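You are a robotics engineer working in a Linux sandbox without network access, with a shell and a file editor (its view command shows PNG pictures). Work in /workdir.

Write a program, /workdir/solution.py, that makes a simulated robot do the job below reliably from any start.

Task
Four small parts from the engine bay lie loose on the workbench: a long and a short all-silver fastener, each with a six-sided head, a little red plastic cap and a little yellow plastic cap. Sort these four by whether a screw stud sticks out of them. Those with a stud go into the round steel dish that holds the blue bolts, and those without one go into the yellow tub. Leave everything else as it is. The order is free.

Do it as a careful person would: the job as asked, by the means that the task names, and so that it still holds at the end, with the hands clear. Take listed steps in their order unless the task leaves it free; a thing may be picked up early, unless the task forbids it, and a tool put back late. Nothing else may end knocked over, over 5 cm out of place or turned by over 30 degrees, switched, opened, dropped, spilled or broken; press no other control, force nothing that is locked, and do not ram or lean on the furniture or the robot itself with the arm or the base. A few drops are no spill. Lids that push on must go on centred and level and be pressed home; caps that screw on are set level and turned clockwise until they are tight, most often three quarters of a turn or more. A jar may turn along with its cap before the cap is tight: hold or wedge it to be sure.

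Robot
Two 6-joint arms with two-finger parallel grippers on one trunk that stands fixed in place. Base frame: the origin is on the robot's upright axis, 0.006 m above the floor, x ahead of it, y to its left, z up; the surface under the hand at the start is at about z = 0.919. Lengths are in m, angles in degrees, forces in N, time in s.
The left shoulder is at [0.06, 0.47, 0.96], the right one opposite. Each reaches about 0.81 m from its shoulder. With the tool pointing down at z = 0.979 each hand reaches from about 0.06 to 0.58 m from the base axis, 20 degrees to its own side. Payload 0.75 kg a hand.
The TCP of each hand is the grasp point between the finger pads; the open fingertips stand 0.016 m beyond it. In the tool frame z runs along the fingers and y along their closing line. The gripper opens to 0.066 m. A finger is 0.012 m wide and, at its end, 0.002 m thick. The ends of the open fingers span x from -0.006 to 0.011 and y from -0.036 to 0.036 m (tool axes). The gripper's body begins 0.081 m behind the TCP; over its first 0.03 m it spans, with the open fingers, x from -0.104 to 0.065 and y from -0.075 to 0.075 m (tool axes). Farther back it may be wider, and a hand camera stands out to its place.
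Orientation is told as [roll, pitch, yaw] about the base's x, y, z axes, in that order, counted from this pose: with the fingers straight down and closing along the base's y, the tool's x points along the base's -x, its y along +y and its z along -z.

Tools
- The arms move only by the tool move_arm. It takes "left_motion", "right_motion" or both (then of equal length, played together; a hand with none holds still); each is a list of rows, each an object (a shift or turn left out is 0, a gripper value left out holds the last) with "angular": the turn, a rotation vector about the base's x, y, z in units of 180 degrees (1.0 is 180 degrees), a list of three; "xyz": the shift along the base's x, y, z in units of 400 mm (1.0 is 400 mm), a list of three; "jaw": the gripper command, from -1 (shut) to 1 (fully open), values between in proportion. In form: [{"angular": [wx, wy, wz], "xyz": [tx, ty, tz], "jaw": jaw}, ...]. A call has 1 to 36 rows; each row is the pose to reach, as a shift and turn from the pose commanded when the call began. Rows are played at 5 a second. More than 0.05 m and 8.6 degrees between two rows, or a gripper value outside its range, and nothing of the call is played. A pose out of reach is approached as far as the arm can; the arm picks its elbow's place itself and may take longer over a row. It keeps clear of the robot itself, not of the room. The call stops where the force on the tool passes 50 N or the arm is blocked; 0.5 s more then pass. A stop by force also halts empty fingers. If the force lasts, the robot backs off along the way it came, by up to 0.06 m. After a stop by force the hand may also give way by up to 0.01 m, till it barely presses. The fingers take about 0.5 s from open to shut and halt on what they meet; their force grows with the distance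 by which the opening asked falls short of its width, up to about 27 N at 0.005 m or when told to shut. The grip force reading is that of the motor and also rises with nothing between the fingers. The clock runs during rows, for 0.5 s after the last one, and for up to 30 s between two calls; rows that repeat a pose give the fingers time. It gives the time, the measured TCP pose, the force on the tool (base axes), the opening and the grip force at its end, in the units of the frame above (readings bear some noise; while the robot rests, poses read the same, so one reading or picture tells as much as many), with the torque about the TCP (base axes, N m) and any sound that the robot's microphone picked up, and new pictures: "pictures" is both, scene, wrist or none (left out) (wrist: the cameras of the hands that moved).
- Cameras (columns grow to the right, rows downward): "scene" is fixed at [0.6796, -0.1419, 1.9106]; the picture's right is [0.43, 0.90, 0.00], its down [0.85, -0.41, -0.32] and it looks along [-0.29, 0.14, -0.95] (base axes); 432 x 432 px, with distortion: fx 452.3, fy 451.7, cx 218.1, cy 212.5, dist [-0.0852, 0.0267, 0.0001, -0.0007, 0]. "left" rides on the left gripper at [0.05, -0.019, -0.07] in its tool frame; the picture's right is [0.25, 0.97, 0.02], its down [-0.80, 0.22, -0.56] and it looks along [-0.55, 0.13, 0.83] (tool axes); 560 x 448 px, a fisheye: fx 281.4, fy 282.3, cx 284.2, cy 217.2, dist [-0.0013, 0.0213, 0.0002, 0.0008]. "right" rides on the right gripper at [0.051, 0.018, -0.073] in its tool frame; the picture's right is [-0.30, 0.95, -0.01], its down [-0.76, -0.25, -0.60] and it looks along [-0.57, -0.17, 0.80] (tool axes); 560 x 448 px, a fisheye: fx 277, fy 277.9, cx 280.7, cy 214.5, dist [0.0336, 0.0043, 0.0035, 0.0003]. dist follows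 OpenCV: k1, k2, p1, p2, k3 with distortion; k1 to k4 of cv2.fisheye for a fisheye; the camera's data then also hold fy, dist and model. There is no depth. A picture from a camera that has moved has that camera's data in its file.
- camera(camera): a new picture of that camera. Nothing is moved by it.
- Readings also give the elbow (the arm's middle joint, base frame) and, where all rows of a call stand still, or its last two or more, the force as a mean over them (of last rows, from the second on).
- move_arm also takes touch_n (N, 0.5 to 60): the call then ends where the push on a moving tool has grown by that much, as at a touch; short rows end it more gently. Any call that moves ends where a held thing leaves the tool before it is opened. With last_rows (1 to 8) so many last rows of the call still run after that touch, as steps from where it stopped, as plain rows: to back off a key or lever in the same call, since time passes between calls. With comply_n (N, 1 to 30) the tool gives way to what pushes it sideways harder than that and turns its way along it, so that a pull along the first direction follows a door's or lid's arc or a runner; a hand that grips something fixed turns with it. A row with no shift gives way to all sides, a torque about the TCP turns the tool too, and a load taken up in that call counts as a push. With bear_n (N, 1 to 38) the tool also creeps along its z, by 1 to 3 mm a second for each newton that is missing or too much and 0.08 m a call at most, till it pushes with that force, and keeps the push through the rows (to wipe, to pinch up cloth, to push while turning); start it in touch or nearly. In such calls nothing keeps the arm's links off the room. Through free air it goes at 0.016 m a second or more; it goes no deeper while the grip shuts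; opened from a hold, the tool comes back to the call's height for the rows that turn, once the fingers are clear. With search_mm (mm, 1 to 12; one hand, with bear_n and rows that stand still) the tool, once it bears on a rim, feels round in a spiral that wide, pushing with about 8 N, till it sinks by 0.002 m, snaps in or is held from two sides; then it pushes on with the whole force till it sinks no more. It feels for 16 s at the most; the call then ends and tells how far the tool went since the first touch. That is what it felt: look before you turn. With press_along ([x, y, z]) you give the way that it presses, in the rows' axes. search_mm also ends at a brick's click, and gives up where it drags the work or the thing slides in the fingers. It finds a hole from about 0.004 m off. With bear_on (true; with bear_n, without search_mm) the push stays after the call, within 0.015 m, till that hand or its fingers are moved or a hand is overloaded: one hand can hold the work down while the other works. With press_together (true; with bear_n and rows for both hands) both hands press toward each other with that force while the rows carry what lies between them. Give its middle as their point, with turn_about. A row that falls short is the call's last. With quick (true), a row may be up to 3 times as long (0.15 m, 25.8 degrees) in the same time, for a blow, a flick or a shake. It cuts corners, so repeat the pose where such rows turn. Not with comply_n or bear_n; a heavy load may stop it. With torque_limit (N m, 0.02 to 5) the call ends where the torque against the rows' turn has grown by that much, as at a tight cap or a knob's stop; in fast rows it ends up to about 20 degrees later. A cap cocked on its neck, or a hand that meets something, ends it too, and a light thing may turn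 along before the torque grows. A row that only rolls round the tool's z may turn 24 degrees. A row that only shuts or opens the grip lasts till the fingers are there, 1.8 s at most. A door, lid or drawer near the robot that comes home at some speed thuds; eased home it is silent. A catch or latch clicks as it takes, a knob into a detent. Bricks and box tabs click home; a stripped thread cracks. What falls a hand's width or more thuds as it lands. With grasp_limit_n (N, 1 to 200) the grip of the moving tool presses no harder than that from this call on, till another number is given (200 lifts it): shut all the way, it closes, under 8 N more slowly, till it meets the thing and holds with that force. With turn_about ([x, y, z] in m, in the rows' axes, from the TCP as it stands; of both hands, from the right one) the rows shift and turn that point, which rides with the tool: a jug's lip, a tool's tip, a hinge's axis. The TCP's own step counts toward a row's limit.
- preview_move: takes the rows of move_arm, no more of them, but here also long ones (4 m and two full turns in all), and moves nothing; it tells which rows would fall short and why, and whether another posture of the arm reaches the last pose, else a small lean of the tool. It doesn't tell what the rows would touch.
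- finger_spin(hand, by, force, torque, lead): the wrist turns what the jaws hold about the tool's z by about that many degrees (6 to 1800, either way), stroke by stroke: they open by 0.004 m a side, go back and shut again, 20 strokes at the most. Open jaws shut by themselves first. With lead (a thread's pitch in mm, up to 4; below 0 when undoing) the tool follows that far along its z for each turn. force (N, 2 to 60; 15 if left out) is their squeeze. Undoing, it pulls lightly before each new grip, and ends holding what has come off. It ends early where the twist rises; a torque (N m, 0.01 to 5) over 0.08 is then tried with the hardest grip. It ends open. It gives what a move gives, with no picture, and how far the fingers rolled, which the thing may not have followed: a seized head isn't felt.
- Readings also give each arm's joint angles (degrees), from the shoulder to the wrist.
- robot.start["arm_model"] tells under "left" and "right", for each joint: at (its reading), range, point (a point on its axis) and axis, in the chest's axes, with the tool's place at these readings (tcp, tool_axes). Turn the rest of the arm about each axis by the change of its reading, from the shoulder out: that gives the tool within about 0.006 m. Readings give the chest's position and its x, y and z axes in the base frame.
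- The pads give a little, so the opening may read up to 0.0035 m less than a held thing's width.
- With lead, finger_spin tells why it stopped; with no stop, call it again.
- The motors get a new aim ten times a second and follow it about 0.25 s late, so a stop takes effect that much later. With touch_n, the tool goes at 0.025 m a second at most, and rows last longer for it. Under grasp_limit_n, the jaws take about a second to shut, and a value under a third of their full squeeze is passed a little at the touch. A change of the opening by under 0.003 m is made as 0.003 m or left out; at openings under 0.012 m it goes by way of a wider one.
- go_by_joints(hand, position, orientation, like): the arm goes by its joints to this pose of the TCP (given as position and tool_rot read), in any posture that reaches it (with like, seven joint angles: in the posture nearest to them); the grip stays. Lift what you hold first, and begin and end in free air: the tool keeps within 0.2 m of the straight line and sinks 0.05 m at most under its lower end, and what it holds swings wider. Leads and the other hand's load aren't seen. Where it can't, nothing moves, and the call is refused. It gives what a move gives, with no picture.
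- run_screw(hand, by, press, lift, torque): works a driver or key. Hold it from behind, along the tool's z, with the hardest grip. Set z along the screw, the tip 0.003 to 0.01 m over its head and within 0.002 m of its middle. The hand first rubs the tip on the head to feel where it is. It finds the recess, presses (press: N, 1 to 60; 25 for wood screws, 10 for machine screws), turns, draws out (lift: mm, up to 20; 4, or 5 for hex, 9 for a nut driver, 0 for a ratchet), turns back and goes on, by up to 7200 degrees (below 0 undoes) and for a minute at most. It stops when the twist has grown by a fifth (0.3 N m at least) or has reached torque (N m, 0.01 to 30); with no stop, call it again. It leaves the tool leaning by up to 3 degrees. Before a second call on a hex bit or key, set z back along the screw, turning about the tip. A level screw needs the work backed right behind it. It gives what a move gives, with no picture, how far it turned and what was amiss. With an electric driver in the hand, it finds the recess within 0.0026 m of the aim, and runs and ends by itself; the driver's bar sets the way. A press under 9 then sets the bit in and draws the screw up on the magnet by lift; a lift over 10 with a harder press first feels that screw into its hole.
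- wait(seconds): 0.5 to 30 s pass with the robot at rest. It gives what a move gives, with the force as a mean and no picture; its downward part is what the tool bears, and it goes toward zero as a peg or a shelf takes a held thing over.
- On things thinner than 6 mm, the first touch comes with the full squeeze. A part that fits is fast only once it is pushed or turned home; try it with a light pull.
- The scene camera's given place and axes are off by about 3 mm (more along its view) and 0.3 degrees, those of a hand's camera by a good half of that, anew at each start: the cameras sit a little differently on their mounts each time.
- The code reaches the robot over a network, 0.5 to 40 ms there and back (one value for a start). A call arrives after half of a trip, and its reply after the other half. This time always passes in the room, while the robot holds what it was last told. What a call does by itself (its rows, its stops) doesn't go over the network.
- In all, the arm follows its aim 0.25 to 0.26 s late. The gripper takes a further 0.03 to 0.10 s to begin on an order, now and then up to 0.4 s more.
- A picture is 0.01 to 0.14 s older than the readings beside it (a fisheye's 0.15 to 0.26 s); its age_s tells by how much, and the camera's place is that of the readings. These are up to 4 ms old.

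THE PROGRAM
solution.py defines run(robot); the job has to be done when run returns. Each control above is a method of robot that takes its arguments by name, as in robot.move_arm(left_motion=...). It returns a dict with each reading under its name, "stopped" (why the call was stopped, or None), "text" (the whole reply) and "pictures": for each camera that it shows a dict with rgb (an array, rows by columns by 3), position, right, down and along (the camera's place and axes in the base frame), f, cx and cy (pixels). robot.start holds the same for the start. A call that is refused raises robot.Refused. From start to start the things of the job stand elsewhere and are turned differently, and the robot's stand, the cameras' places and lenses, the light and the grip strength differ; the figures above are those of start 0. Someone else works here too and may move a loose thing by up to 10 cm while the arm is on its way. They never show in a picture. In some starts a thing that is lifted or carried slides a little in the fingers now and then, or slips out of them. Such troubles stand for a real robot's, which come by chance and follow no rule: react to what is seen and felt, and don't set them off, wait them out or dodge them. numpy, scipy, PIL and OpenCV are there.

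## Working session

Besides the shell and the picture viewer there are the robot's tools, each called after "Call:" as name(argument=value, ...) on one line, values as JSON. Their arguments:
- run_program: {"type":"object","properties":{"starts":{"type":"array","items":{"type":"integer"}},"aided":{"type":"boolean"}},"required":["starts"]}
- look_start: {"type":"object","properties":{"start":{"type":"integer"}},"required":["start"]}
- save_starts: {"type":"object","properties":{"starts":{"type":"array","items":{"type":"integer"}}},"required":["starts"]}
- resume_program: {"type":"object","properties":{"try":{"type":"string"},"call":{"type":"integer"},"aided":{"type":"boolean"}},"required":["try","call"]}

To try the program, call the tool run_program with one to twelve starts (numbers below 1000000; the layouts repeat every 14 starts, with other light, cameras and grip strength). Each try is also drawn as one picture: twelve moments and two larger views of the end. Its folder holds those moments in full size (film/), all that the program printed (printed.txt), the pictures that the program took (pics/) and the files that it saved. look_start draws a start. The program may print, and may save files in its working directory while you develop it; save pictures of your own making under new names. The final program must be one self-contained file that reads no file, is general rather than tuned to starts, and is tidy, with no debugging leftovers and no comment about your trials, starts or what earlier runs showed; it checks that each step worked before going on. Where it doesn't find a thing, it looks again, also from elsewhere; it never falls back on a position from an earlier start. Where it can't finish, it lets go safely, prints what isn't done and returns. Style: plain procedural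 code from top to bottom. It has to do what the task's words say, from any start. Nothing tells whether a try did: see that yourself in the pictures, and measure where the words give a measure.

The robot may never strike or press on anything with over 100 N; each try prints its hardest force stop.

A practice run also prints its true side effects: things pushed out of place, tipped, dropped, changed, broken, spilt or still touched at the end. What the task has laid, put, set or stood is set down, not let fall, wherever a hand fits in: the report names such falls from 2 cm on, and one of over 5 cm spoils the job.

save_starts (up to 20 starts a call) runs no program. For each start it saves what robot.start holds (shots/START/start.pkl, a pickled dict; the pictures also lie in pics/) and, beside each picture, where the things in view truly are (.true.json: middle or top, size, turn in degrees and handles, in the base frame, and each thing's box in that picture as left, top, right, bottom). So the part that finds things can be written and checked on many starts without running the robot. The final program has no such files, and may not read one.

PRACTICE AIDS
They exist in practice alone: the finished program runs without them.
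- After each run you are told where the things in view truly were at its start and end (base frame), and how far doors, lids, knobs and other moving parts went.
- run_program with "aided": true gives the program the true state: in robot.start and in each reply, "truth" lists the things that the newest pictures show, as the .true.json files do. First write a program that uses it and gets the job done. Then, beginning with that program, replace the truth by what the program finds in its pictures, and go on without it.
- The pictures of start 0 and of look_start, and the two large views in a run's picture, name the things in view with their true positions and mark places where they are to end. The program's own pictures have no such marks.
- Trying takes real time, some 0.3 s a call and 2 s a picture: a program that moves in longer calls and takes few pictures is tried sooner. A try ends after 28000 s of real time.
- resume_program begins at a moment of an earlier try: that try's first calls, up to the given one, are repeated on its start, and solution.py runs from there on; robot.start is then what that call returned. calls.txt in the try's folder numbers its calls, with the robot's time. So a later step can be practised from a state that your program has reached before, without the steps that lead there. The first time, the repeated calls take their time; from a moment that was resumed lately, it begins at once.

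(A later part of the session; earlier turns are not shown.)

View /tmp/m0.png

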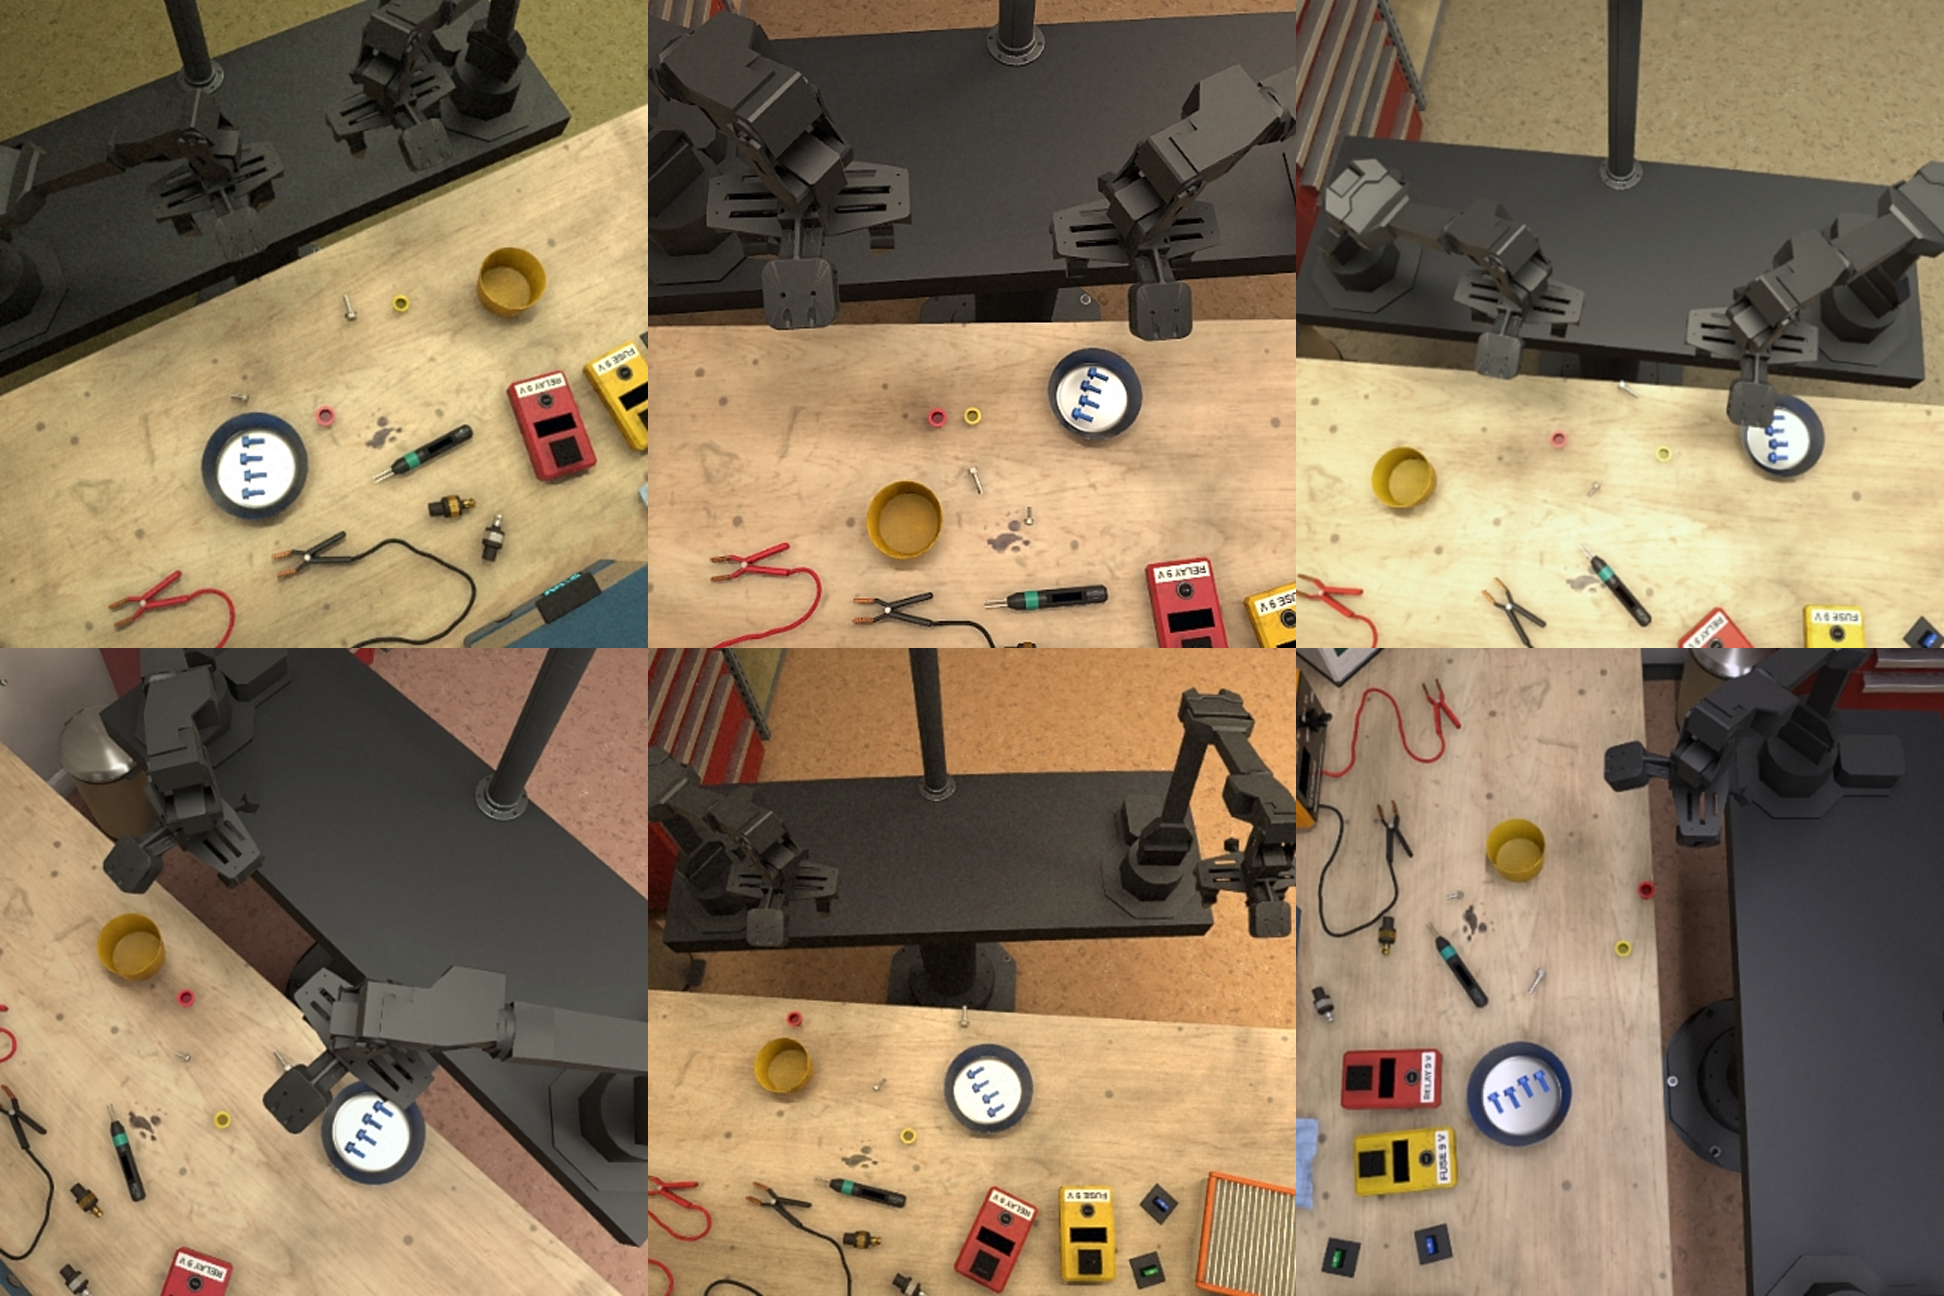

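View /tmp/m6.png

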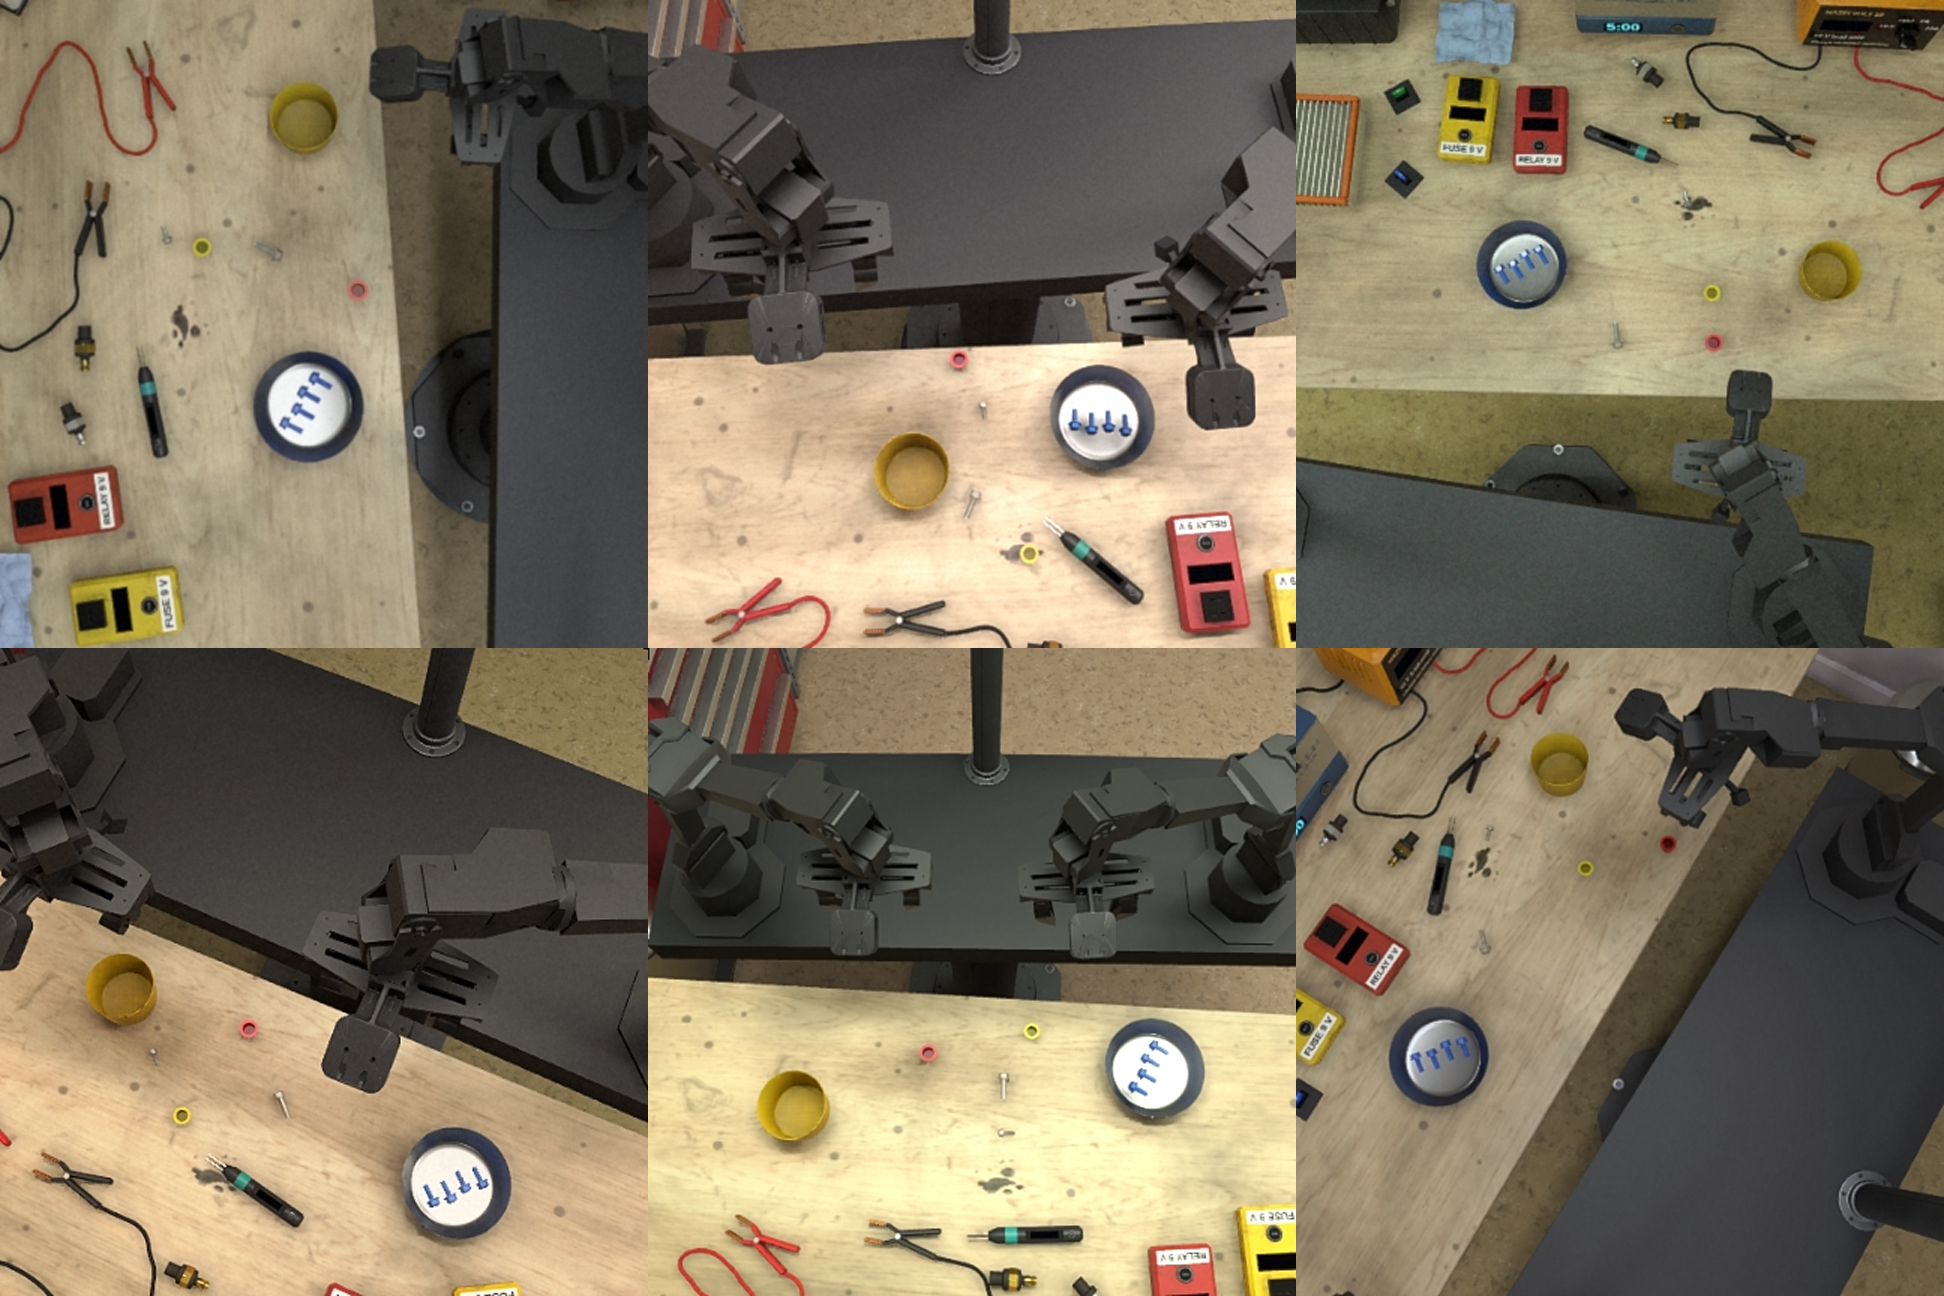

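View /tmp/m12.png

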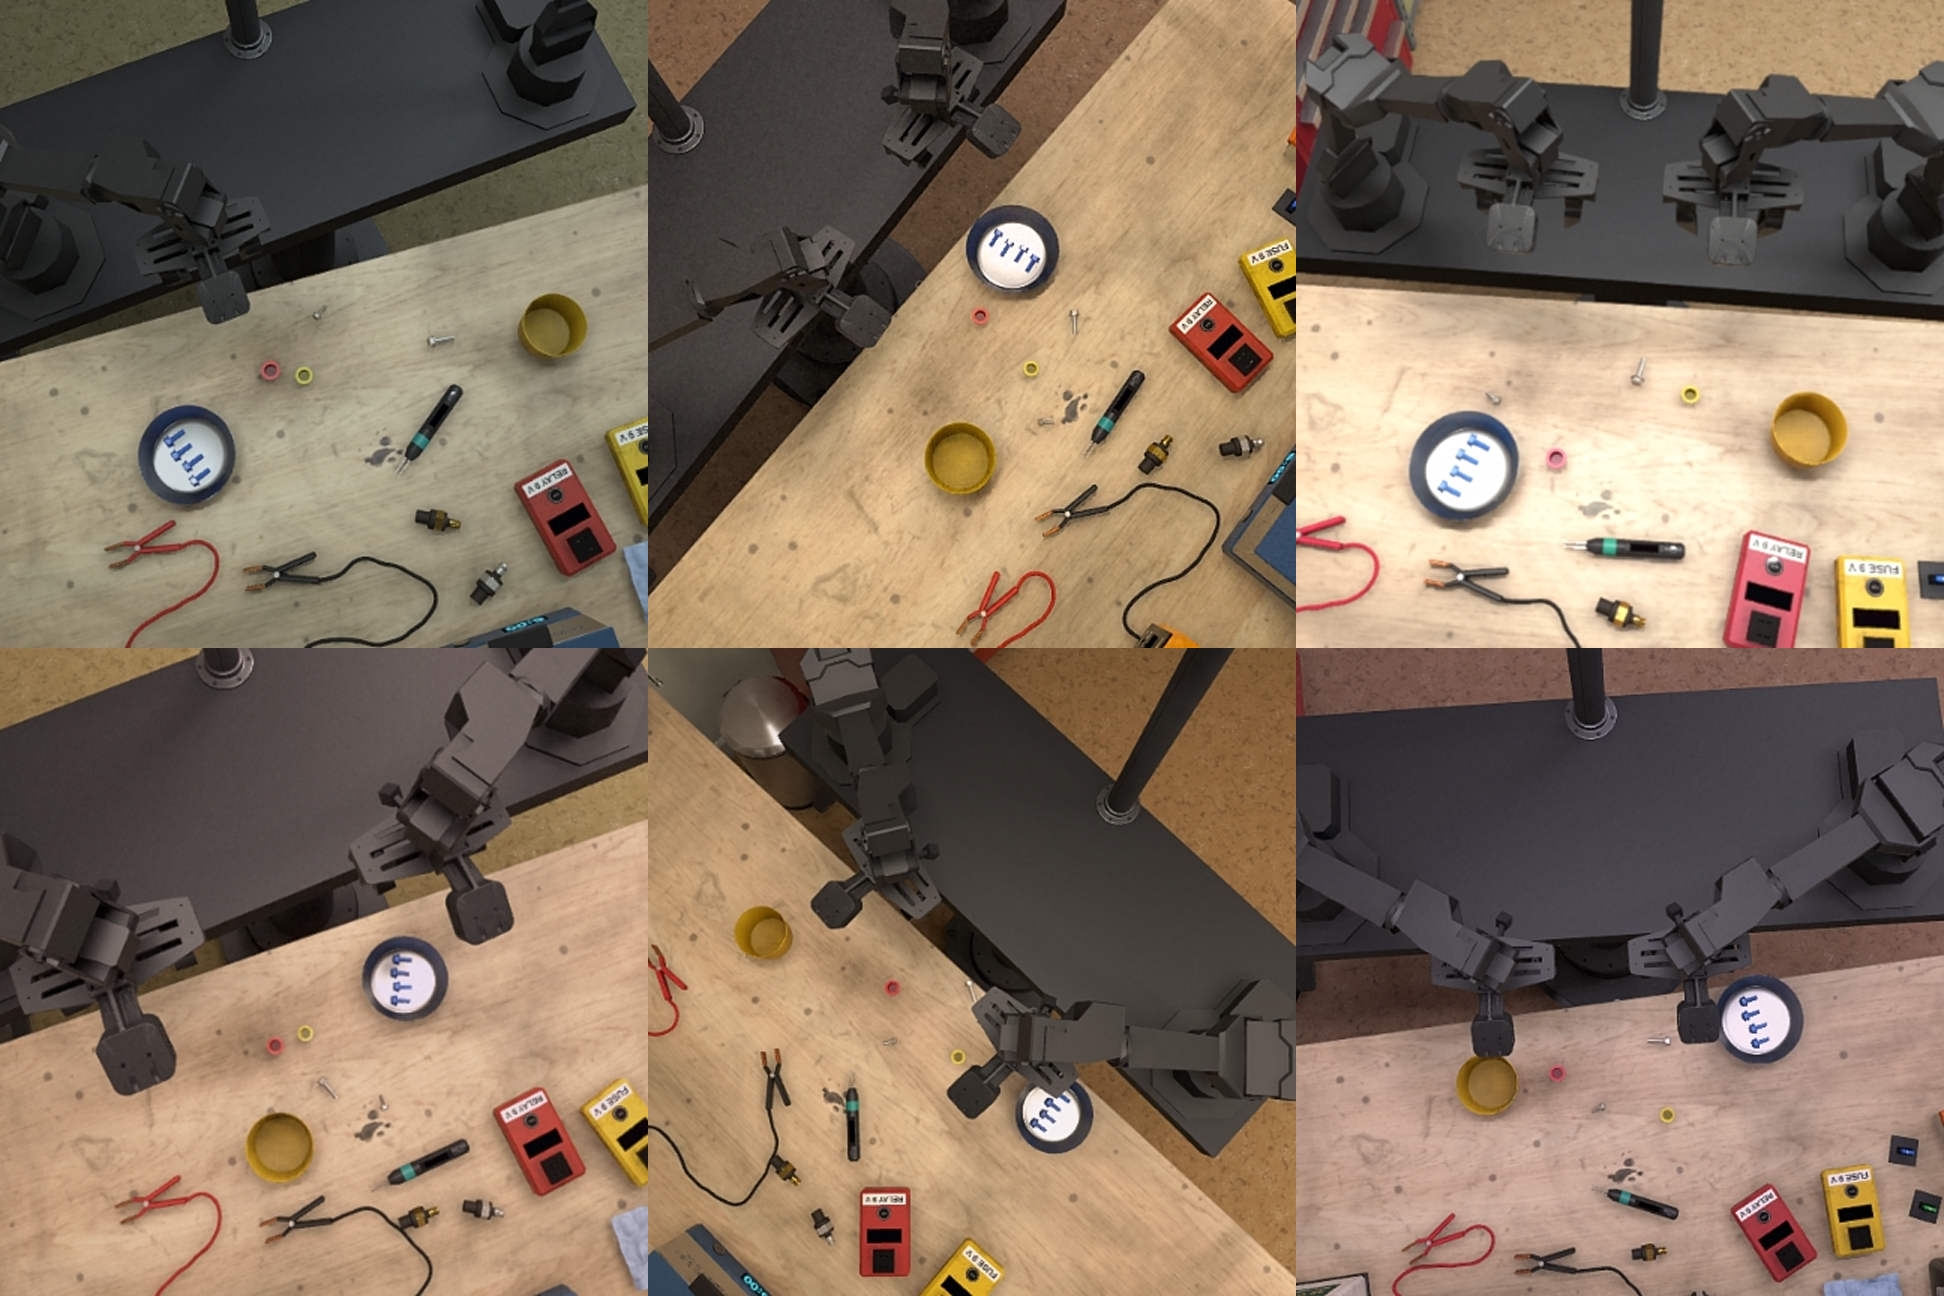

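```bash
cd /workdir; python3 -c "
import json,pickle
for i in range(20):
    T={}
    for c in ['scene','left','right']:
        for t in json.load(open(f'shots/{i}/pics/000_{c}.true.json'))['things']:
            T.setdefault((t['name'],tuple(t['centre'])),[t,''])[1]+=c[0]
    d=pickle.load(open(f'shots/{i}/start.pkl','rb'))
    print('---',i,d['left_position'],d['right_position'],d['pictures']['scene']['position'],d['pictures']['scene']['f'])
    for k in sorted(T):
        t,c=T[k]
        if 'wing' in t['name'] or 'key' in t['name']: continue
        print('  ',t['name'],t['centre'],t.get('size'),t.get('yaw'),t.get('tilt'),t.get('foot_top_z'),c)
"
```

```text
--- 0 [0.26, 0.1306, 1.1644] [0.2745, -0.0953, 1.1642] [ 0.6796 -0.1419  1.9106] 452.3
   brake fluid test pen [0.619, 0.029, 0.93] [0.161, 0.021, 0.022] -89.0 0 [0.919, 0.94] slr
   flange bolt [0.426, -0.174, 0.924] [0.025, 0.014, 0.014] -126.0 12 [0.915, 0.934] slr
   long flange bolt [0.37, 0.033, 0.926] [0.04, 0.019, 0.019] 169.0 9 [0.913, 0.939] slr
   red blanking cap [0.508, -0.072, 0.927] [0.028, 0.027, 0.017] 155.0 0 [0.919, 0.936] slr
   steel bolt dish [0.532, -0.192, 0.938] [0.149, 0.146, 0.038] 70.0 0 [0.919, 0.957] slr
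   yellow blanking cap [0.401, 0.107, 0.926] [0.026, 0.025, 0.015] 99.0 0 [0.919, 0.934] slr
   yellow bolt tub [0.449, 0.266, 0.948] [0.101, 0.098, 0.059] -120.0 0 [0.919, 0.978] slr
--- 1 [0.2846, 0.0587, 1.0489] [0.2843, -0.2119, 1.1536] [ 0.5786 -0.0974  1.7235] 483.2
   brake fluid test pen [0.59, -0.032, 0.821] [0.146, 0.019, 0.018] -89.0 0 [0.812, 0.83] slr
   brass hose union [0.648, -0.058, 0.823] [0.053, 0.022, 0.022] -94.0 0 [0.812, 0.834] slr
   flange bolt [0.493, -0.042, 0.816] [0.02, 0.012, 0.012] 173.0 12 [0.809, 0.824] slr
   long flange bolt [0.447, -0.103, 0.818] [0.033, 0.015, 0.015] 17.0 9 [0.808, 0.828] slr
   red blanking cap [0.365, -0.147, 0.819] [0.023, 0.022, 0.014] -142.0 0 [0.812, 0.826] slr
   red charger clamp [0.527, -0.378, 0.82] [0.093, 0.039, 0.016] -86.0 0 [0.812, 0.828] slr
   relay tester [0.623, 0.13, 0.83] [0.075, 0.126, 0.037] -87.0 0 [0.812, 0.848] slr
   steel bolt dish [0.351, 0.053, 0.827] [0.12, 0.117, 0.03] 66.0 0 [0.812, 0.842] slr
   yellow blanking cap [0.366, -0.103, 0.818] [0.021, 0.02, 0.012] 41.0 0 [0.812, 0.824] slr
   yellow bolt tub [0.491, -0.189, 0.838] [0.088, 0.086, 0.052] 59.0 0 [0.812, 0.864] slr
--- 2 [0.2943, 0.1982, 1.1562] [0.278, -0.0838, 1.1554] [0.5764 0.0657 1.9343] 423.5
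   black charger clamp [0.637, -0.073, 0.917] [0.104, 0.044, 0.018] -127.0 0 [0.908, 0.926] slr
   brake fluid test pen [0.582, 0.071, 0.918] [0.155, 0.02, 0.02] -132.0 0 [0.908, 0.929] slr
   flange bolt [0.449, 0.025, 0.914] [0.024, 0.014, 0.014] -33.0 12 [0.904, 0.923] slr
   long flange bolt [0.281, 0.065, 0.915] [0.038, 0.018, 0.018] 63.0 9 [0.903, 0.927] slr
   red blanking cap [0.377, -0.039, 0.917] [0.027, 0.026, 0.017] 89.0 0 [0.908, 0.925] slr
   steel bolt dish [0.334, 0.314, 0.927] [0.134, 0.13, 0.037] 99.0 0 [0.908, 0.945] slr
   yellow blanking cap [0.381, 0.13, 0.915] [0.025, 0.024, 0.014] 63.0 0 [0.908, 0.923] slr
   yellow bolt tub [0.469, -0.264, 0.939] [0.091, 0.089, 0.062] 85.0 0 [0.908, 0.97] slr
--- 3 [0.3132, 0.166, 1.0772] [0.2666, -0.1148, 1.0762] [0.4326 0.2253 1.7852] 441.4
   brake fluid test pen [0.603, 0.02, 0.843] [0.143, 0.019, 0.02] -111.0 0 [0.833, 0.853] slr
   flange bolt [0.457, -0.028, 0.838] [0.022, 0.013, 0.013] -67.0 12 [0.829, 0.846] slr
   long flange bolt [0.355, 0.077, 0.839] [0.036, 0.017, 0.017] -96.0 9 [0.828, 0.851] slr
   red blanking cap [0.396, -0.088, 0.841] [0.026, 0.024, 0.015] -144.0 0 [0.833, 0.848] slr
   relay tester [0.665, 0.234, 0.852] [0.078, 0.132, 0.038] -61.0 0 [0.833, 0.871] slr
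   steel bolt dish [0.332, 0.237, 0.849] [0.143, 0.139, 0.032] 105.0 0 [0.833, 0.865] slr
   yellow blanking cap [0.473, 0.082, 0.84] [0.023, 0.022, 0.014] -88.0 0 [0.833, 0.846] slr
   yellow bolt tub [0.406, -0.194, 0.862] [0.095, 0.093, 0.058] 38.0 0 [0.833, 0.891] slr
--- 4 [0.3004, 0.4697, 1.1694] [0.2964, -0.1947, 1.1747] [0.7131 0.0705 1.9586] 384.9
   flange bolt [0.519, -0.1, 0.938] [0.025, 0.014, 0.014] 138.0 12 [0.929, 0.948] slr
   long flange bolt [0.4, 0.052, 0.94] [0.04, 0.019, 0.019] 178.0 10 [0.927, 0.953] slr
   red blanking cap [0.396, -0.259, 0.942] [0.028, 0.027, 0.017] 172.0 0 [0.933, 0.95] slr
   steel bolt dish [0.536, 0.09, 0.951] [0.154, 0.151, 0.036] 119.0 0 [0.933, 0.969] slr
   yellow blanking cap [0.611, -0.049, 0.941] [0.026, 0.025, 0.015] 55.0 0 [0.933, 0.948] slr
   yellow bolt tub [0.489, -0.263, 0.961] [0.095, 0.093, 0.055] -23.0 0 [0.933, 0.988] slr
--- 5 [0.3, 0.4703, 1.1574] [0.2937, -0.1988, 1.1582] [0.411  0.2468 2.0003] 482.4
   brake fluid test pen [0.635, -0.07, 0.925] [0.164, 0.022, 0.021] -55.0 0 [0.914, 0.936] slr
   fifteen amp spare fuse holder [0.647, 0.345, 0.921] [0.048, 0.048, 0.013] -76.0 0 [0.914, 0.927] slr
   flange bolt [0.644, -0.184, 0.92] [0.025, 0.014, 0.014] 8.0 12 [0.911, 0.929] slr
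   long flange bolt [0.509, -0.042, 0.922] [0.039, 0.019, 0.019] 59.0 9 [0.909, 0.934] slr
   new air filter [0.686, 0.535, 0.946] [0.231, 0.178, 0.064] 92.0 180 [0.914, 0.978] slr
   new blue fifteen amp fuse [0.647, 0.345, 0.931] [0.02, 0.005, 0.019] -76.0 0 [0.921, 0.94] slr
   red blanking cap [0.338, -0.191, 0.923] [0.028, 0.027, 0.017] 165.0 0 [0.914, 0.931] slr
   steel bolt dish [0.527, 0.133, 0.933] [0.152, 0.149, 0.038] 119.0 0 [0.914, 0.952] slr
   yellow blanking cap [0.375, -0.093, 0.922] [0.026, 0.024, 0.015] 41.0 0 [0.914, 0.929] slr
   yellow bolt tub [0.542, -0.248, 0.943] [0.093, 0.091, 0.058] 170.0 0 [0.914, 0.972] slr
--- 6 [0.3004, 0.4706, 1.1956] [0.2825, -0.4383, 1.1988] [ 0.4236 -0.1736  2.0927] 552.8
   flange bolt [0.667, -0.335, 0.928] [0.025, 0.014, 0.014] -67.0 12 [0.918, 0.937] slr
   long flange bolt [0.522, -0.315, 0.93] [0.04, 0.019, 0.019] -26.0 9 [0.917, 0.942] slr
   new air filter [0.672, 0.461, 0.955] [0.234, 0.18, 0.065] -85.0 0 [0.922, 0.987] slr
   red blanking cap [0.394, -0.261, 0.931] [0.029, 0.027, 0.017] 95.0 0 [0.922, 0.94] slr
   steel bolt dish [0.459, -0.1, 0.941] [0.151, 0.147, 0.037] 151.0 0 [0.922, 0.959] slr
   yellow blanking cap [0.613, -0.317, 0.93] [0.026, 0.025, 0.015] -3.0 0 [0.922, 0.937] slr
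   yellow bolt tub [0.473, -0.494, 0.951] [0.094, 0.091, 0.057] 55.0 0 [0.922, 0.979] slr
--- 7 [0.3318, 0.1231, 1.0524] [0.2908, -0.2026, 1.1252] [ 0.5523 -0.0634  1.7015] 469.8
   brake fluid test pen [0.534, 0.058, 0.824] [0.144, 0.019, 0.019] -134.0 0 [0.815, 0.833] slr
   brass hose union [0.633, 0.002, 0.827] [0.057, 0.023, 0.023] -102.0 0 [0.815, 0.838] slr
   flange bolt [0.347, -0.055, 0.819] [0.021, 0.012, 0.012] 4.0 12 [0.812, 0.827] slr
   long flange bolt [0.461, -0.079, 0.821] [0.033, 0.016, 0.016] -27.0 9 [0.81, 0.831] slr
   red blanking cap [0.278, -0.082, 0.822] [0.024, 0.023, 0.014] 64.0 0 [0.815, 0.829] slr
   relay tester [0.559, 0.191, 0.833] [0.076, 0.129, 0.037] -90.0 0 [0.815, 0.852] slr
   steel bolt dish [0.37, 0.09, 0.83] [0.131, 0.128, 0.031] 172.0 0 [0.815, 0.846] slr
   yellow blanking cap [0.523, -0.014, 0.821] [0.022, 0.021, 0.013] 101.0 0 [0.815, 0.827] slr
   yellow bolt tub [0.421, -0.145, 0.841] [0.089, 0.087, 0.052] 23.0 0 [0.815, 0.867] slr
--- 8 [0.3005, 0.4698, 1.1681] [0.301, -0.2911, 1.1723] [ 0.351  -0.1478  2.088 ] 483.2
   flange bolt [0.704, -0.199, 0.935] [0.025, 0.014, 0.014] 21.0 12 [0.925, 0.944] slr
   long flange bolt [0.465, -0.117, 0.937] [0.04, 0.019, 0.019] 15.0 9 [0.924, 0.949] slr
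   new air filter [0.685, 0.46, 0.962] [0.234, 0.18, 0.065] -85.0 0 [0.929, 0.994] slr
   red blanking cap [0.474, -0.272, 0.938] [0.029, 0.027, 0.017] -23.0 0 [0.929, 0.947] slr
   steel bolt dish [0.552, 0.048, 0.947] [0.145, 0.141, 0.036] -141.0 0 [0.929, 0.965] slr
   yellow blanking cap [0.553, -0.259, 0.937] [0.026, 0.025, 0.015] 110.0 0 [0.929, 0.944] slr
   yellow bolt tub [0.609, -0.437, 0.957] [0.095, 0.093, 0.056] -69.0 0 [0.929, 0.985] slr
--- 9 [0.269, 0.1101, 1.0873] [0.3047, -0.1801, 1.0974] [0.4948 0.127  1.7473] 523.0
   black charger clamp [0.54, -0.155, 0.817] [0.092, 0.039, 0.016] -89.0 0 [0.809, 0.825] slr
   brake fluid test pen [0.46, 0.043, 0.818] [0.136, 0.018, 0.018] -100.0 0 [0.809, 0.827] slr
   flange bolt [0.369, -0.136, 0.814] [0.02, 0.011, 0.011] 45.0 12 [0.806, 0.821] slr
   long flange bolt [0.356, 0.032, 0.815] [0.032, 0.015, 0.015] 48.0 9 [0.805, 0.825] slr
   red blanking cap [0.289, -0.046, 0.816] [0.023, 0.022, 0.014] -14.0 0 [0.809, 0.823] slr
   red charger clamp [0.527, -0.292, 0.817] [0.092, 0.039, 0.016] -123.0 0 [0.809, 0.825] slr
   relay tester [0.578, 0.206, 0.828] [0.075, 0.126, 0.036] -89.0 0 [0.809, 0.846] slr
   steel bolt dish [0.357, 0.253, 0.825] [0.127, 0.124, 0.032] -133.0 0 [0.809, 0.841] slr
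   yellow blanking cap [0.419, -0.072, 0.815] [0.021, 0.02, 0.012] 37.0 0 [0.809, 0.822] slr
   yellow bolt tub [0.314, -0.204, 0.836] [0.083, 0.081, 0.053] 55.0 0 [0.809, 0.862] slr
--- 10 [0.2622, 0.1252, 1.1596] [0.2581, -0.1337, 1.1602] [0.6364 0.0067 1.9215] 449.1
   brake fluid test pen [0.644, 0.062, 0.923] [0.164, 0.022, 0.022] -88.0 0 [0.912, 0.934] slr
   flange bolt [0.502, 0.039, 0.917] [0.023, 0.013, 0.013] 93.0 12 [0.908, 0.926] slr
   long flange bolt [0.434, 0.034, 0.919] [0.037, 0.017, 0.017] 0.0 9 [0.907, 0.93] slr
   red blanking cap [0.387, -0.081, 0.92] [0.026, 0.025, 0.016] -40.0 0 [0.912, 0.928] slr
   steel bolt dish [0.408, 0.257, 0.929] [0.15, 0.146, 0.034] 64.0 0 [0.912, 0.946] slr
   yellow blanking cap [0.35, 0.076, 0.919] [0.024, 0.023, 0.014] 69.0 0 [0.912, 0.926] slr
   yellow bolt tub [0.476, -0.267, 0.943] [0.098, 0.096, 0.062] -57.0 0 [0.912, 0.974] slr
--- 11 [0.3001, 0.4707, 1.1572] [0.3068, -0.2848, 1.1451] [0.1903 0.13   2.0315] 512.8
   black charger clamp [0.669, -0.249, 0.91] [0.103, 0.043, 0.018] -87.0 0 [0.902, 0.919] slr
   brake fluid test pen [0.61, -0.08, 0.912] [0.163, 0.021, 0.021] -66.0 0 [0.902, 0.922] slr
   fifteen amp spare fuse holder [0.581, 0.327, 0.908] [0.047, 0.047, 0.012] -88.0 0 [0.902, 0.914] slr
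   flange bolt [0.582, -0.16, 0.907] [0.022, 0.013, 0.013] 110.0 12 [0.898, 0.915] slr
   long flange bolt [0.49, -0.013, 0.908] [0.036, 0.017, 0.017] -44.0 9 [0.897, 0.92] slr
   new air filter [0.64, 0.51, 0.933] [0.226, 0.174, 0.062] 92.0 180 [0.902, 0.964] slr
   new blue fifteen amp fuse [0.581, 0.327, 0.918] [0.02, 0.005, 0.019] -88.0 0 [0.908, 0.927] slr
   red blanking cap [0.336, -0.293, 0.909] [0.026, 0.025, 0.016] -63.0 0 [0.902, 0.917] slr
   red charger clamp [0.652, -0.425, 0.91] [0.103, 0.043, 0.018] -88.0 0 [0.902, 0.919] slr
   steel bolt dish [0.44, 0.165, 0.92] [0.144, 0.14, 0.037] 144.0 0 [0.902, 0.938] slr
   yellow blanking cap [0.422, -0.191, 0.908] [0.024, 0.022, 0.014] -162.0 0 [0.902, 0.915] slr
   yellow bolt tub [0.542, -0.306, 0.93] [0.089, 0.087, 0.057] -25.0 0 [0.902, 0.958] slr
--- 12 [0.3001, 0.47, 1.1578] [0.2963, -0.1949, 1.163] [ 0.6012 -0.1488  2.025 ] 490.8
   brake fluid test pen [0.572, 0.01, 0.927] [0.164, 0.022, 0.022] -58.0 0 [0.916, 0.938] slr
   flange bolt [0.343, -0.07, 0.922] [0.025, 0.014, 0.014] 121.0 12 [0.912, 0.931] slr
   long flange bolt [0.453, 0.085, 0.923] [0.04, 0.019, 0.019] 81.0 9 [0.911, 0.936] slr
   new blue fifteen amp fuse [0.676, 0.395, 0.933] [0.02, 0.005, 0.02] -87.0 0 [0.923, 0.942] slr
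   red blanking cap [0.402, -0.173, 0.925] [0.028, 0.027, 0.017] -16.0 0 [0.916, 0.933] slr
   red charger clamp [0.573, -0.433, 0.925] [0.106, 0.045, 0.018] -93.0 0 [0.916, 0.934] slr
   steel bolt dish [0.476, -0.327, 0.935] [0.141, 0.138, 0.038] 107.0 0 [0.916, 0.954] slr
   yellow blanking cap [0.428, -0.129, 0.924] [0.026, 0.025, 0.015] 39.0 0 [0.916, 0.931] slr
   yellow bolt tub [0.5, 0.238, 0.947] [0.095, 0.092, 0.061] -170.0 0 [0.916, 0.977] slr
--- 13 [0.2568, 0.1356, 1.1652] [0.2597, -0.1297, 1.1339] [ 0.5682 -0.2315  2.1656] 574.6
   flange bolt [0.578, -0.044, 0.891] [0.022, 0.013, 0.013] 35.0 12 [0.882, 0.899] slr
   long flange bolt [0.525, 0.106, 0.892] [0.035, 0.017, 0.017] -52.0 9 [0.881, 0.904] slr
   red blanking cap [0.404, 0.027, 0.894] [0.025, 0.024, 0.015] 71.0 0 [0.886, 0.901] slr
   steel bolt dish [0.384, 0.137, 0.904] [0.143, 0.139, 0.037] -87.0 0 [0.886, 0.923] slr
   yellow blanking cap [0.513, 0.007, 0.893] [0.023, 0.022, 0.013] -71.0 0 [0.886, 0.899] slr
   yellow bolt tub [0.508, -0.165, 0.917] [0.101, 0.098, 0.061] 63.0 0 [0.886, 0.947] slr
--- 14 [0.2648, 0.12, 1.1644] [0.2706, -0.105, 1.1641] [0.7314 0.0322 1.9058] 478.4
   brake fluid test pen [0.619, 0.029, 0.93] [0.161, 0.021, 0.022] -89.0 0 [0.919, 0.94] slr
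   flange bolt [0.426, -0.174, 0.924] [0.025, 0.014, 0.014] -126.0 12 [0.915, 0.934] slr
   long flange bolt [0.37, 0.033, 0.926] [0.04, 0.019, 0.019] 169.0 9 [0.913, 0.939] slr
   red blanking cap [0.508, -0.072, 0.927] [0.028, 0.027, 0.017] 155.0 0 [0.919, 0.936] slr
   steel bolt dish [0.532, -0.192, 0.938] [0.149, 0.146, 0.038] 70.0 0 [0.919, 0.957] slr
   yellow blanking cap [0.401, 0.107, 0.926] [0.026, 0.025, 0.015] 99.0 0 [0.919, 0.934] slr
   yellow bolt tub [0.449, 0.266, 0.948] [0.101, 0.098, 0.059] -120.0 0 [0.919, 0.978] slr
--- 15 [0.28, 0.0785, 1.0773] [0.2797, -0.2176, 1.1414] [ 0.4513 -0.0952  1.7556] 445.2
   black charger clamp [0.59, -0.21, 0.82] [0.093, 0.039, 0.016] -93.0 0 [0.812, 0.828] slr
   brake fluid test pen [0.59, -0.032, 0.821] [0.146, 0.019, 0.018] -89.0 0 [0.812, 0.83] slr
   flange bolt [0.493, -0.042, 0.816] [0.02, 0.012, 0.012] 173.0 12 [0.809, 0.824] slr
   long flange bolt [0.447, -0.103, 0.818] [0.033, 0.015, 0.015] 17.0 9 [0.808, 0.828] slr
   red blanking cap [0.365, -0.147, 0.819] [0.023, 0.022, 0.014] -142.0 0 [0.812, 0.826] slr
   red charger clamp [0.492, -0.378, 0.82] [0.093, 0.039, 0.016] -91.0 0 [0.812, 0.828] slr
   relay tester [0.623, 0.13, 0.83] [0.075, 0.126, 0.037] -87.0 0 [0.812, 0.848] slr
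   steel bolt dish [0.351, 0.053, 0.827] [0.12, 0.117, 0.03] 66.0 0 [0.812, 0.842] slr
   yellow blanking cap [0.366, -0.103, 0.818] [0.021, 0.02, 0.012] 41.0 0 [0.812, 0.824] slr
   yellow bolt tub [0.491, -0.189, 0.838] [0.088, 0.086, 0.052] 59.0 0 [0.812, 0.864] slr
--- 16 [0.3073, 0.1775, 1.156] [0.2714, -0.1024, 1.1556] [0.3802 0.1434 1.9757] 398.2
   black charger clamp [0.636, -0.072, 0.917] [0.104, 0.044, 0.018] -124.0 0 [0.908, 0.926] slr
   brake fluid test pen [0.582, 0.071, 0.918] [0.155, 0.02, 0.02] -132.0 0 [0.908, 0.929] slr
   flange bolt [0.449, 0.025, 0.914] [0.024, 0.014, 0.014] -33.0 12 [0.904, 0.923] slr
   long flange bolt [0.281, 0.065, 0.915] [0.038, 0.018, 0.018] 63.0 9 [0.903, 0.927] slr
   red blanking cap [0.377, -0.039, 0.917] [0.027, 0.026, 0.017] 89.0 0 [0.908, 0.925] slr
   relay tester [0.676, 0.25, 0.929] [0.084, 0.141, 0.041] -44.0 0 [0.908, 0.949] slr
   steel bolt dish [0.334, 0.314, 0.927] [0.134, 0.13, 0.037] 99.0 0 [0.908, 0.945] slr
   yellow blanking cap [0.381, 0.13, 0.915] [0.025, 0.024, 0.014] 63.0 0 [0.908, 0.923] slr
   yellow bolt tub [0.469, -0.264, 0.939] [0.091, 0.089, 0.062] 85.0 0 [0.908, 0.97] slr
--- 17 [0.2686, 0.1095, 1.0766] [0.2597, -0.1299, 1.0764] [0.4267 0.019  2.1654] 546.7
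   brake fluid test pen [0.603, 0.02, 0.843] [0.143, 0.019, 0.02] -111.0 0 [0.833, 0.853] slr
   flange bolt [0.457, -0.029, 0.838] [0.022, 0.013, 0.013] -67.0 12 [0.829, 0.846] slr
   long flange bolt [0.355, 0.077, 0.839] [0.036, 0.017, 0.017] -96.0 9 [0.828, 0.851] slr
   red blanking cap [0.396, -0.088, 0.841] [0.026, 0.024, 0.015] -144.0 0 [0.833, 0.848] slr
   steel bolt dish [0.332, 0.237, 0.849] [0.143, 0.139, 0.032] 105.0 0 [0.833, 0.865] slr
   yellow blanking cap [0.473, 0.082, 0.84] [0.023, 0.022, 0.014] -88.0 0 [0.833, 0.846] slr
   yellow bolt tub [0.406, -0.194, 0.862] [0.095, 0.093, 0.058] 38.0 0 [0.833, 0.891] slr
--- 18 [0.3001, 0.4699, 1.1687] [0.2564, -0.136, 1.1748] [0.7524 0.0742 1.9429] 363.6
   flange bolt [0.519, -0.1, 0.938] [0.025, 0.014, 0.014] 138.0 12 [0.929, 0.948] slr
   long flange bolt [0.399, 0.052, 0.94] [0.04, 0.019, 0.019] 178.0 10 [0.927, 0.953] slr
   red blanking cap [0.396, -0.259, 0.942] [0.028, 0.027, 0.017] 172.0 0 [0.933, 0.95] slr
   steel bolt dish [0.536, 0.091, 0.951] [0.154, 0.151, 0.036] 119.0 0 [0.933, 0.969] slr
   yellow blanking cap [0.611, -0.049, 0.941] [0.026, 0.025, 0.015] 55.0 0 [0.933, 0.948] slr
   yellow bolt tub [0.49, -0.263, 0.961] [0.095, 0.093, 0.055] -23.0 0 [0.933, 0.988] slr
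--- 19 [0.3002, 0.4706, 1.1575] [0.2963, -0.1948, 1.1581] [0.0671 0.0953 1.9651] 412.0
   brake fluid test pen [0.635, -0.07, 0.925] [0.164, 0.022, 0.021] -55.0 0 [0.914, 0.936] slr
   fifteen amp spare fuse holder [0.647, 0.345, 0.921] [0.048, 0.048, 0.013] -76.0 0 [0.914, 0.927] slr
   flange bolt [0.644, -0.184, 0.92] [0.025, 0.014, 0.014] 8.0 12 [0.911, 0.929] slr
   long flange bolt [0.509, -0.042, 0.922] [0.039, 0.019, 0.019] 59.0 9 [0.909, 0.934] slr
   new air filter [0.686, 0.535, 0.946] [0.231, 0.178, 0.064] 92.0 180 [0.914, 0.978] slr
   new blue fifteen amp fuse [0.647, 0.345, 0.931] [0.02, 0.005, 0.019] -76.0 0 [0.921, 0.94] slr
   red blanking cap [0.338, -0.191, 0.923] [0.028, 0.027, 0.017] 165.0 0 [0.914, 0.931] slr
   steel bolt dish [0.527, 0.133, 0.933] [0.152, 0.149, 0.038] 119.0 0 [0.914, 0.952] slr
   yellow blanking cap [0.375, -0.093, 0.922] [0.026, 0.024, 0.015] 41.0 0 [0.914, 0.929] slr
   yellow bolt tub [0.542, -0.248, 0.943] [0.093, 0.091, 0.058] 170.0 0 [0.914, 0.972] slr
```

```bash
mkdir -p /workdir/dev; cd /workdir/dev; cat > geo.py <<'E'
import numpy as np, cv2, json, pickle
from scipy.spatial.transform import Rotation as Rot
from scipy.optimize import least_squares
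def axes(p): return np.array([p['right'],p['down'],p['along']],float).T
def project(p,X,R=None,t=None):
    R=axes(p) if R is None else R; t=np.array(p['position']) if t is None else t
    c=(np.asarray(X,float)-t)@R; d=p['dist']
    if p['model']=='fisheye':
        r=np.hypot(c[...,0],c[...,1])+1e-12; th=np.arctan2(r,c[...,2]); t2=th*th
        s=th*(1+t2*(d[0]+t2*(d[1]+t2*(d[2]+t2*d[3]))))/r
        x,y=c[...,0]*s,c[...,1]*s
    else:
        a,b=c[...,0]/c[...,2],c[...,1]/c[...,2]; r2=a*a+b*b; k=1+r2*(d[0]+r2*(d[1]+r2*d[4]))
        x=a*k+2*d[2]*a*b+d[3]*(r2+2*a*a); y=b*k+d[2]*(r2+2*b*b)+2*d[3]*a*b
    return np.stack([p['f']*x+p['cx'],p['fy']*y+p['cy']],-1)
def cyl(t):
    a=np.linspace(0,2*np.pi,48,endpoint=False); r=(t['size'][0]+t['size'][1])/4
    c=np.array(t['centre']); P=[]
    for z,k in zip(t['foot_top_z'],(0.8 if 'dish' in t['name'] else 0.9,1)):
        P.append(np.c_[c[0]+k*r*np.cos(a),c[1]+k*r*np.sin(a),np.full(48,z)])
    return np.vstack(P)
def pnp(p,things):
    L=[t for t in things if 'size' in t and any(k in t['name'] for k in('flange','blanking','dish','tub','wing')) and t['box'][0]>2 and t['box'][1]>2 and t['box'][2]<557 and t['box'][3]<445]
    R0=axes(p);t0=np.array(p['position'])
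    def res(x):
        R=Rot.from_rotvec(x[:3]).as_matrix()@R0; t=t0+x[3:]; r=[]
        for k in L:
            b=np.array(k['box'],float)
            if 'dish' in k['name'] or 'tub' in k['name']:
                u=project(p,cyl(k),R,t); r+=list(0.5*((u.min(0)+u.max(0))/2-(b[:2]+b[2:])/2))
            else: r+=list(project(p,k['centre'],R,t)-(b[:2]+b[2:])/2)
        return np.r_[r,x[3:]/0.05]
    s=least_squares(res,np.zeros(6),loss='soft_l1')
    return s.x,np.abs(s.fun).max(),len(L)
E
python3 -c "
from geo import *
np.set_printoptions(precision=1,suppress=True)
for i in range(20):
    d=pickle.load(open(f'../shots/{i}/start.pkl','rb'))
    for c in ['left','right']:
        p=d['pictures'][c]
        x,e,n=pnp(p,json.load(open(f'../shots/{i}/pics/000_{c}.true.json'))['things'])
        tcp=np.array(d[c+'_position']); dt=Rot.from_rotvec(x[:3]).apply(tcp-p['position'])+p['position']+x[3:]-tcp
        print(i,c,np.degrees(x[:3]),x[3:]*1000,'tcp',dt*1000,round(e,1),n)
"
cd /workdir; python3 -c "
import cv2,numpy as np
ims=[cv2.imread(f'shots/{i}/pics/000_{c}.png') for i in (1,2,4) for c in ('right','left')]
cv2.imwrite(f'/tmp/w.png',np.vstack([np.hstack(ims[0::2]),np.hstack(ims[1::2])]))
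"
```

```text
Traceback (most recent call last):
  File "<string>", line 8, in <module>
    x,e,n=pnp(p,json.load(open(f'../shots/{i}/pics/000_{c}.true.json'))['things'])
          ~~~^^^^^^^^^^^^^^^^^^^^^^^^^^^^^^^^^^^^^^^^^^^^^^^^^^^^^^^^^^^^^^^^^^^^^
  File "/workdir/dev/geo.py", line 23, in pnp
    L=[t for t in things if 'size' in t and any(k in t['name'] for k in('flange','blanking','dish','tub','wing')) and t['box'][0]>2 and t['box'][1]>2 and t['box'][2]<557 and t['box'][3]<445]
                                                                                                                      ~^^^^^^^
KeyError: 'box'
```

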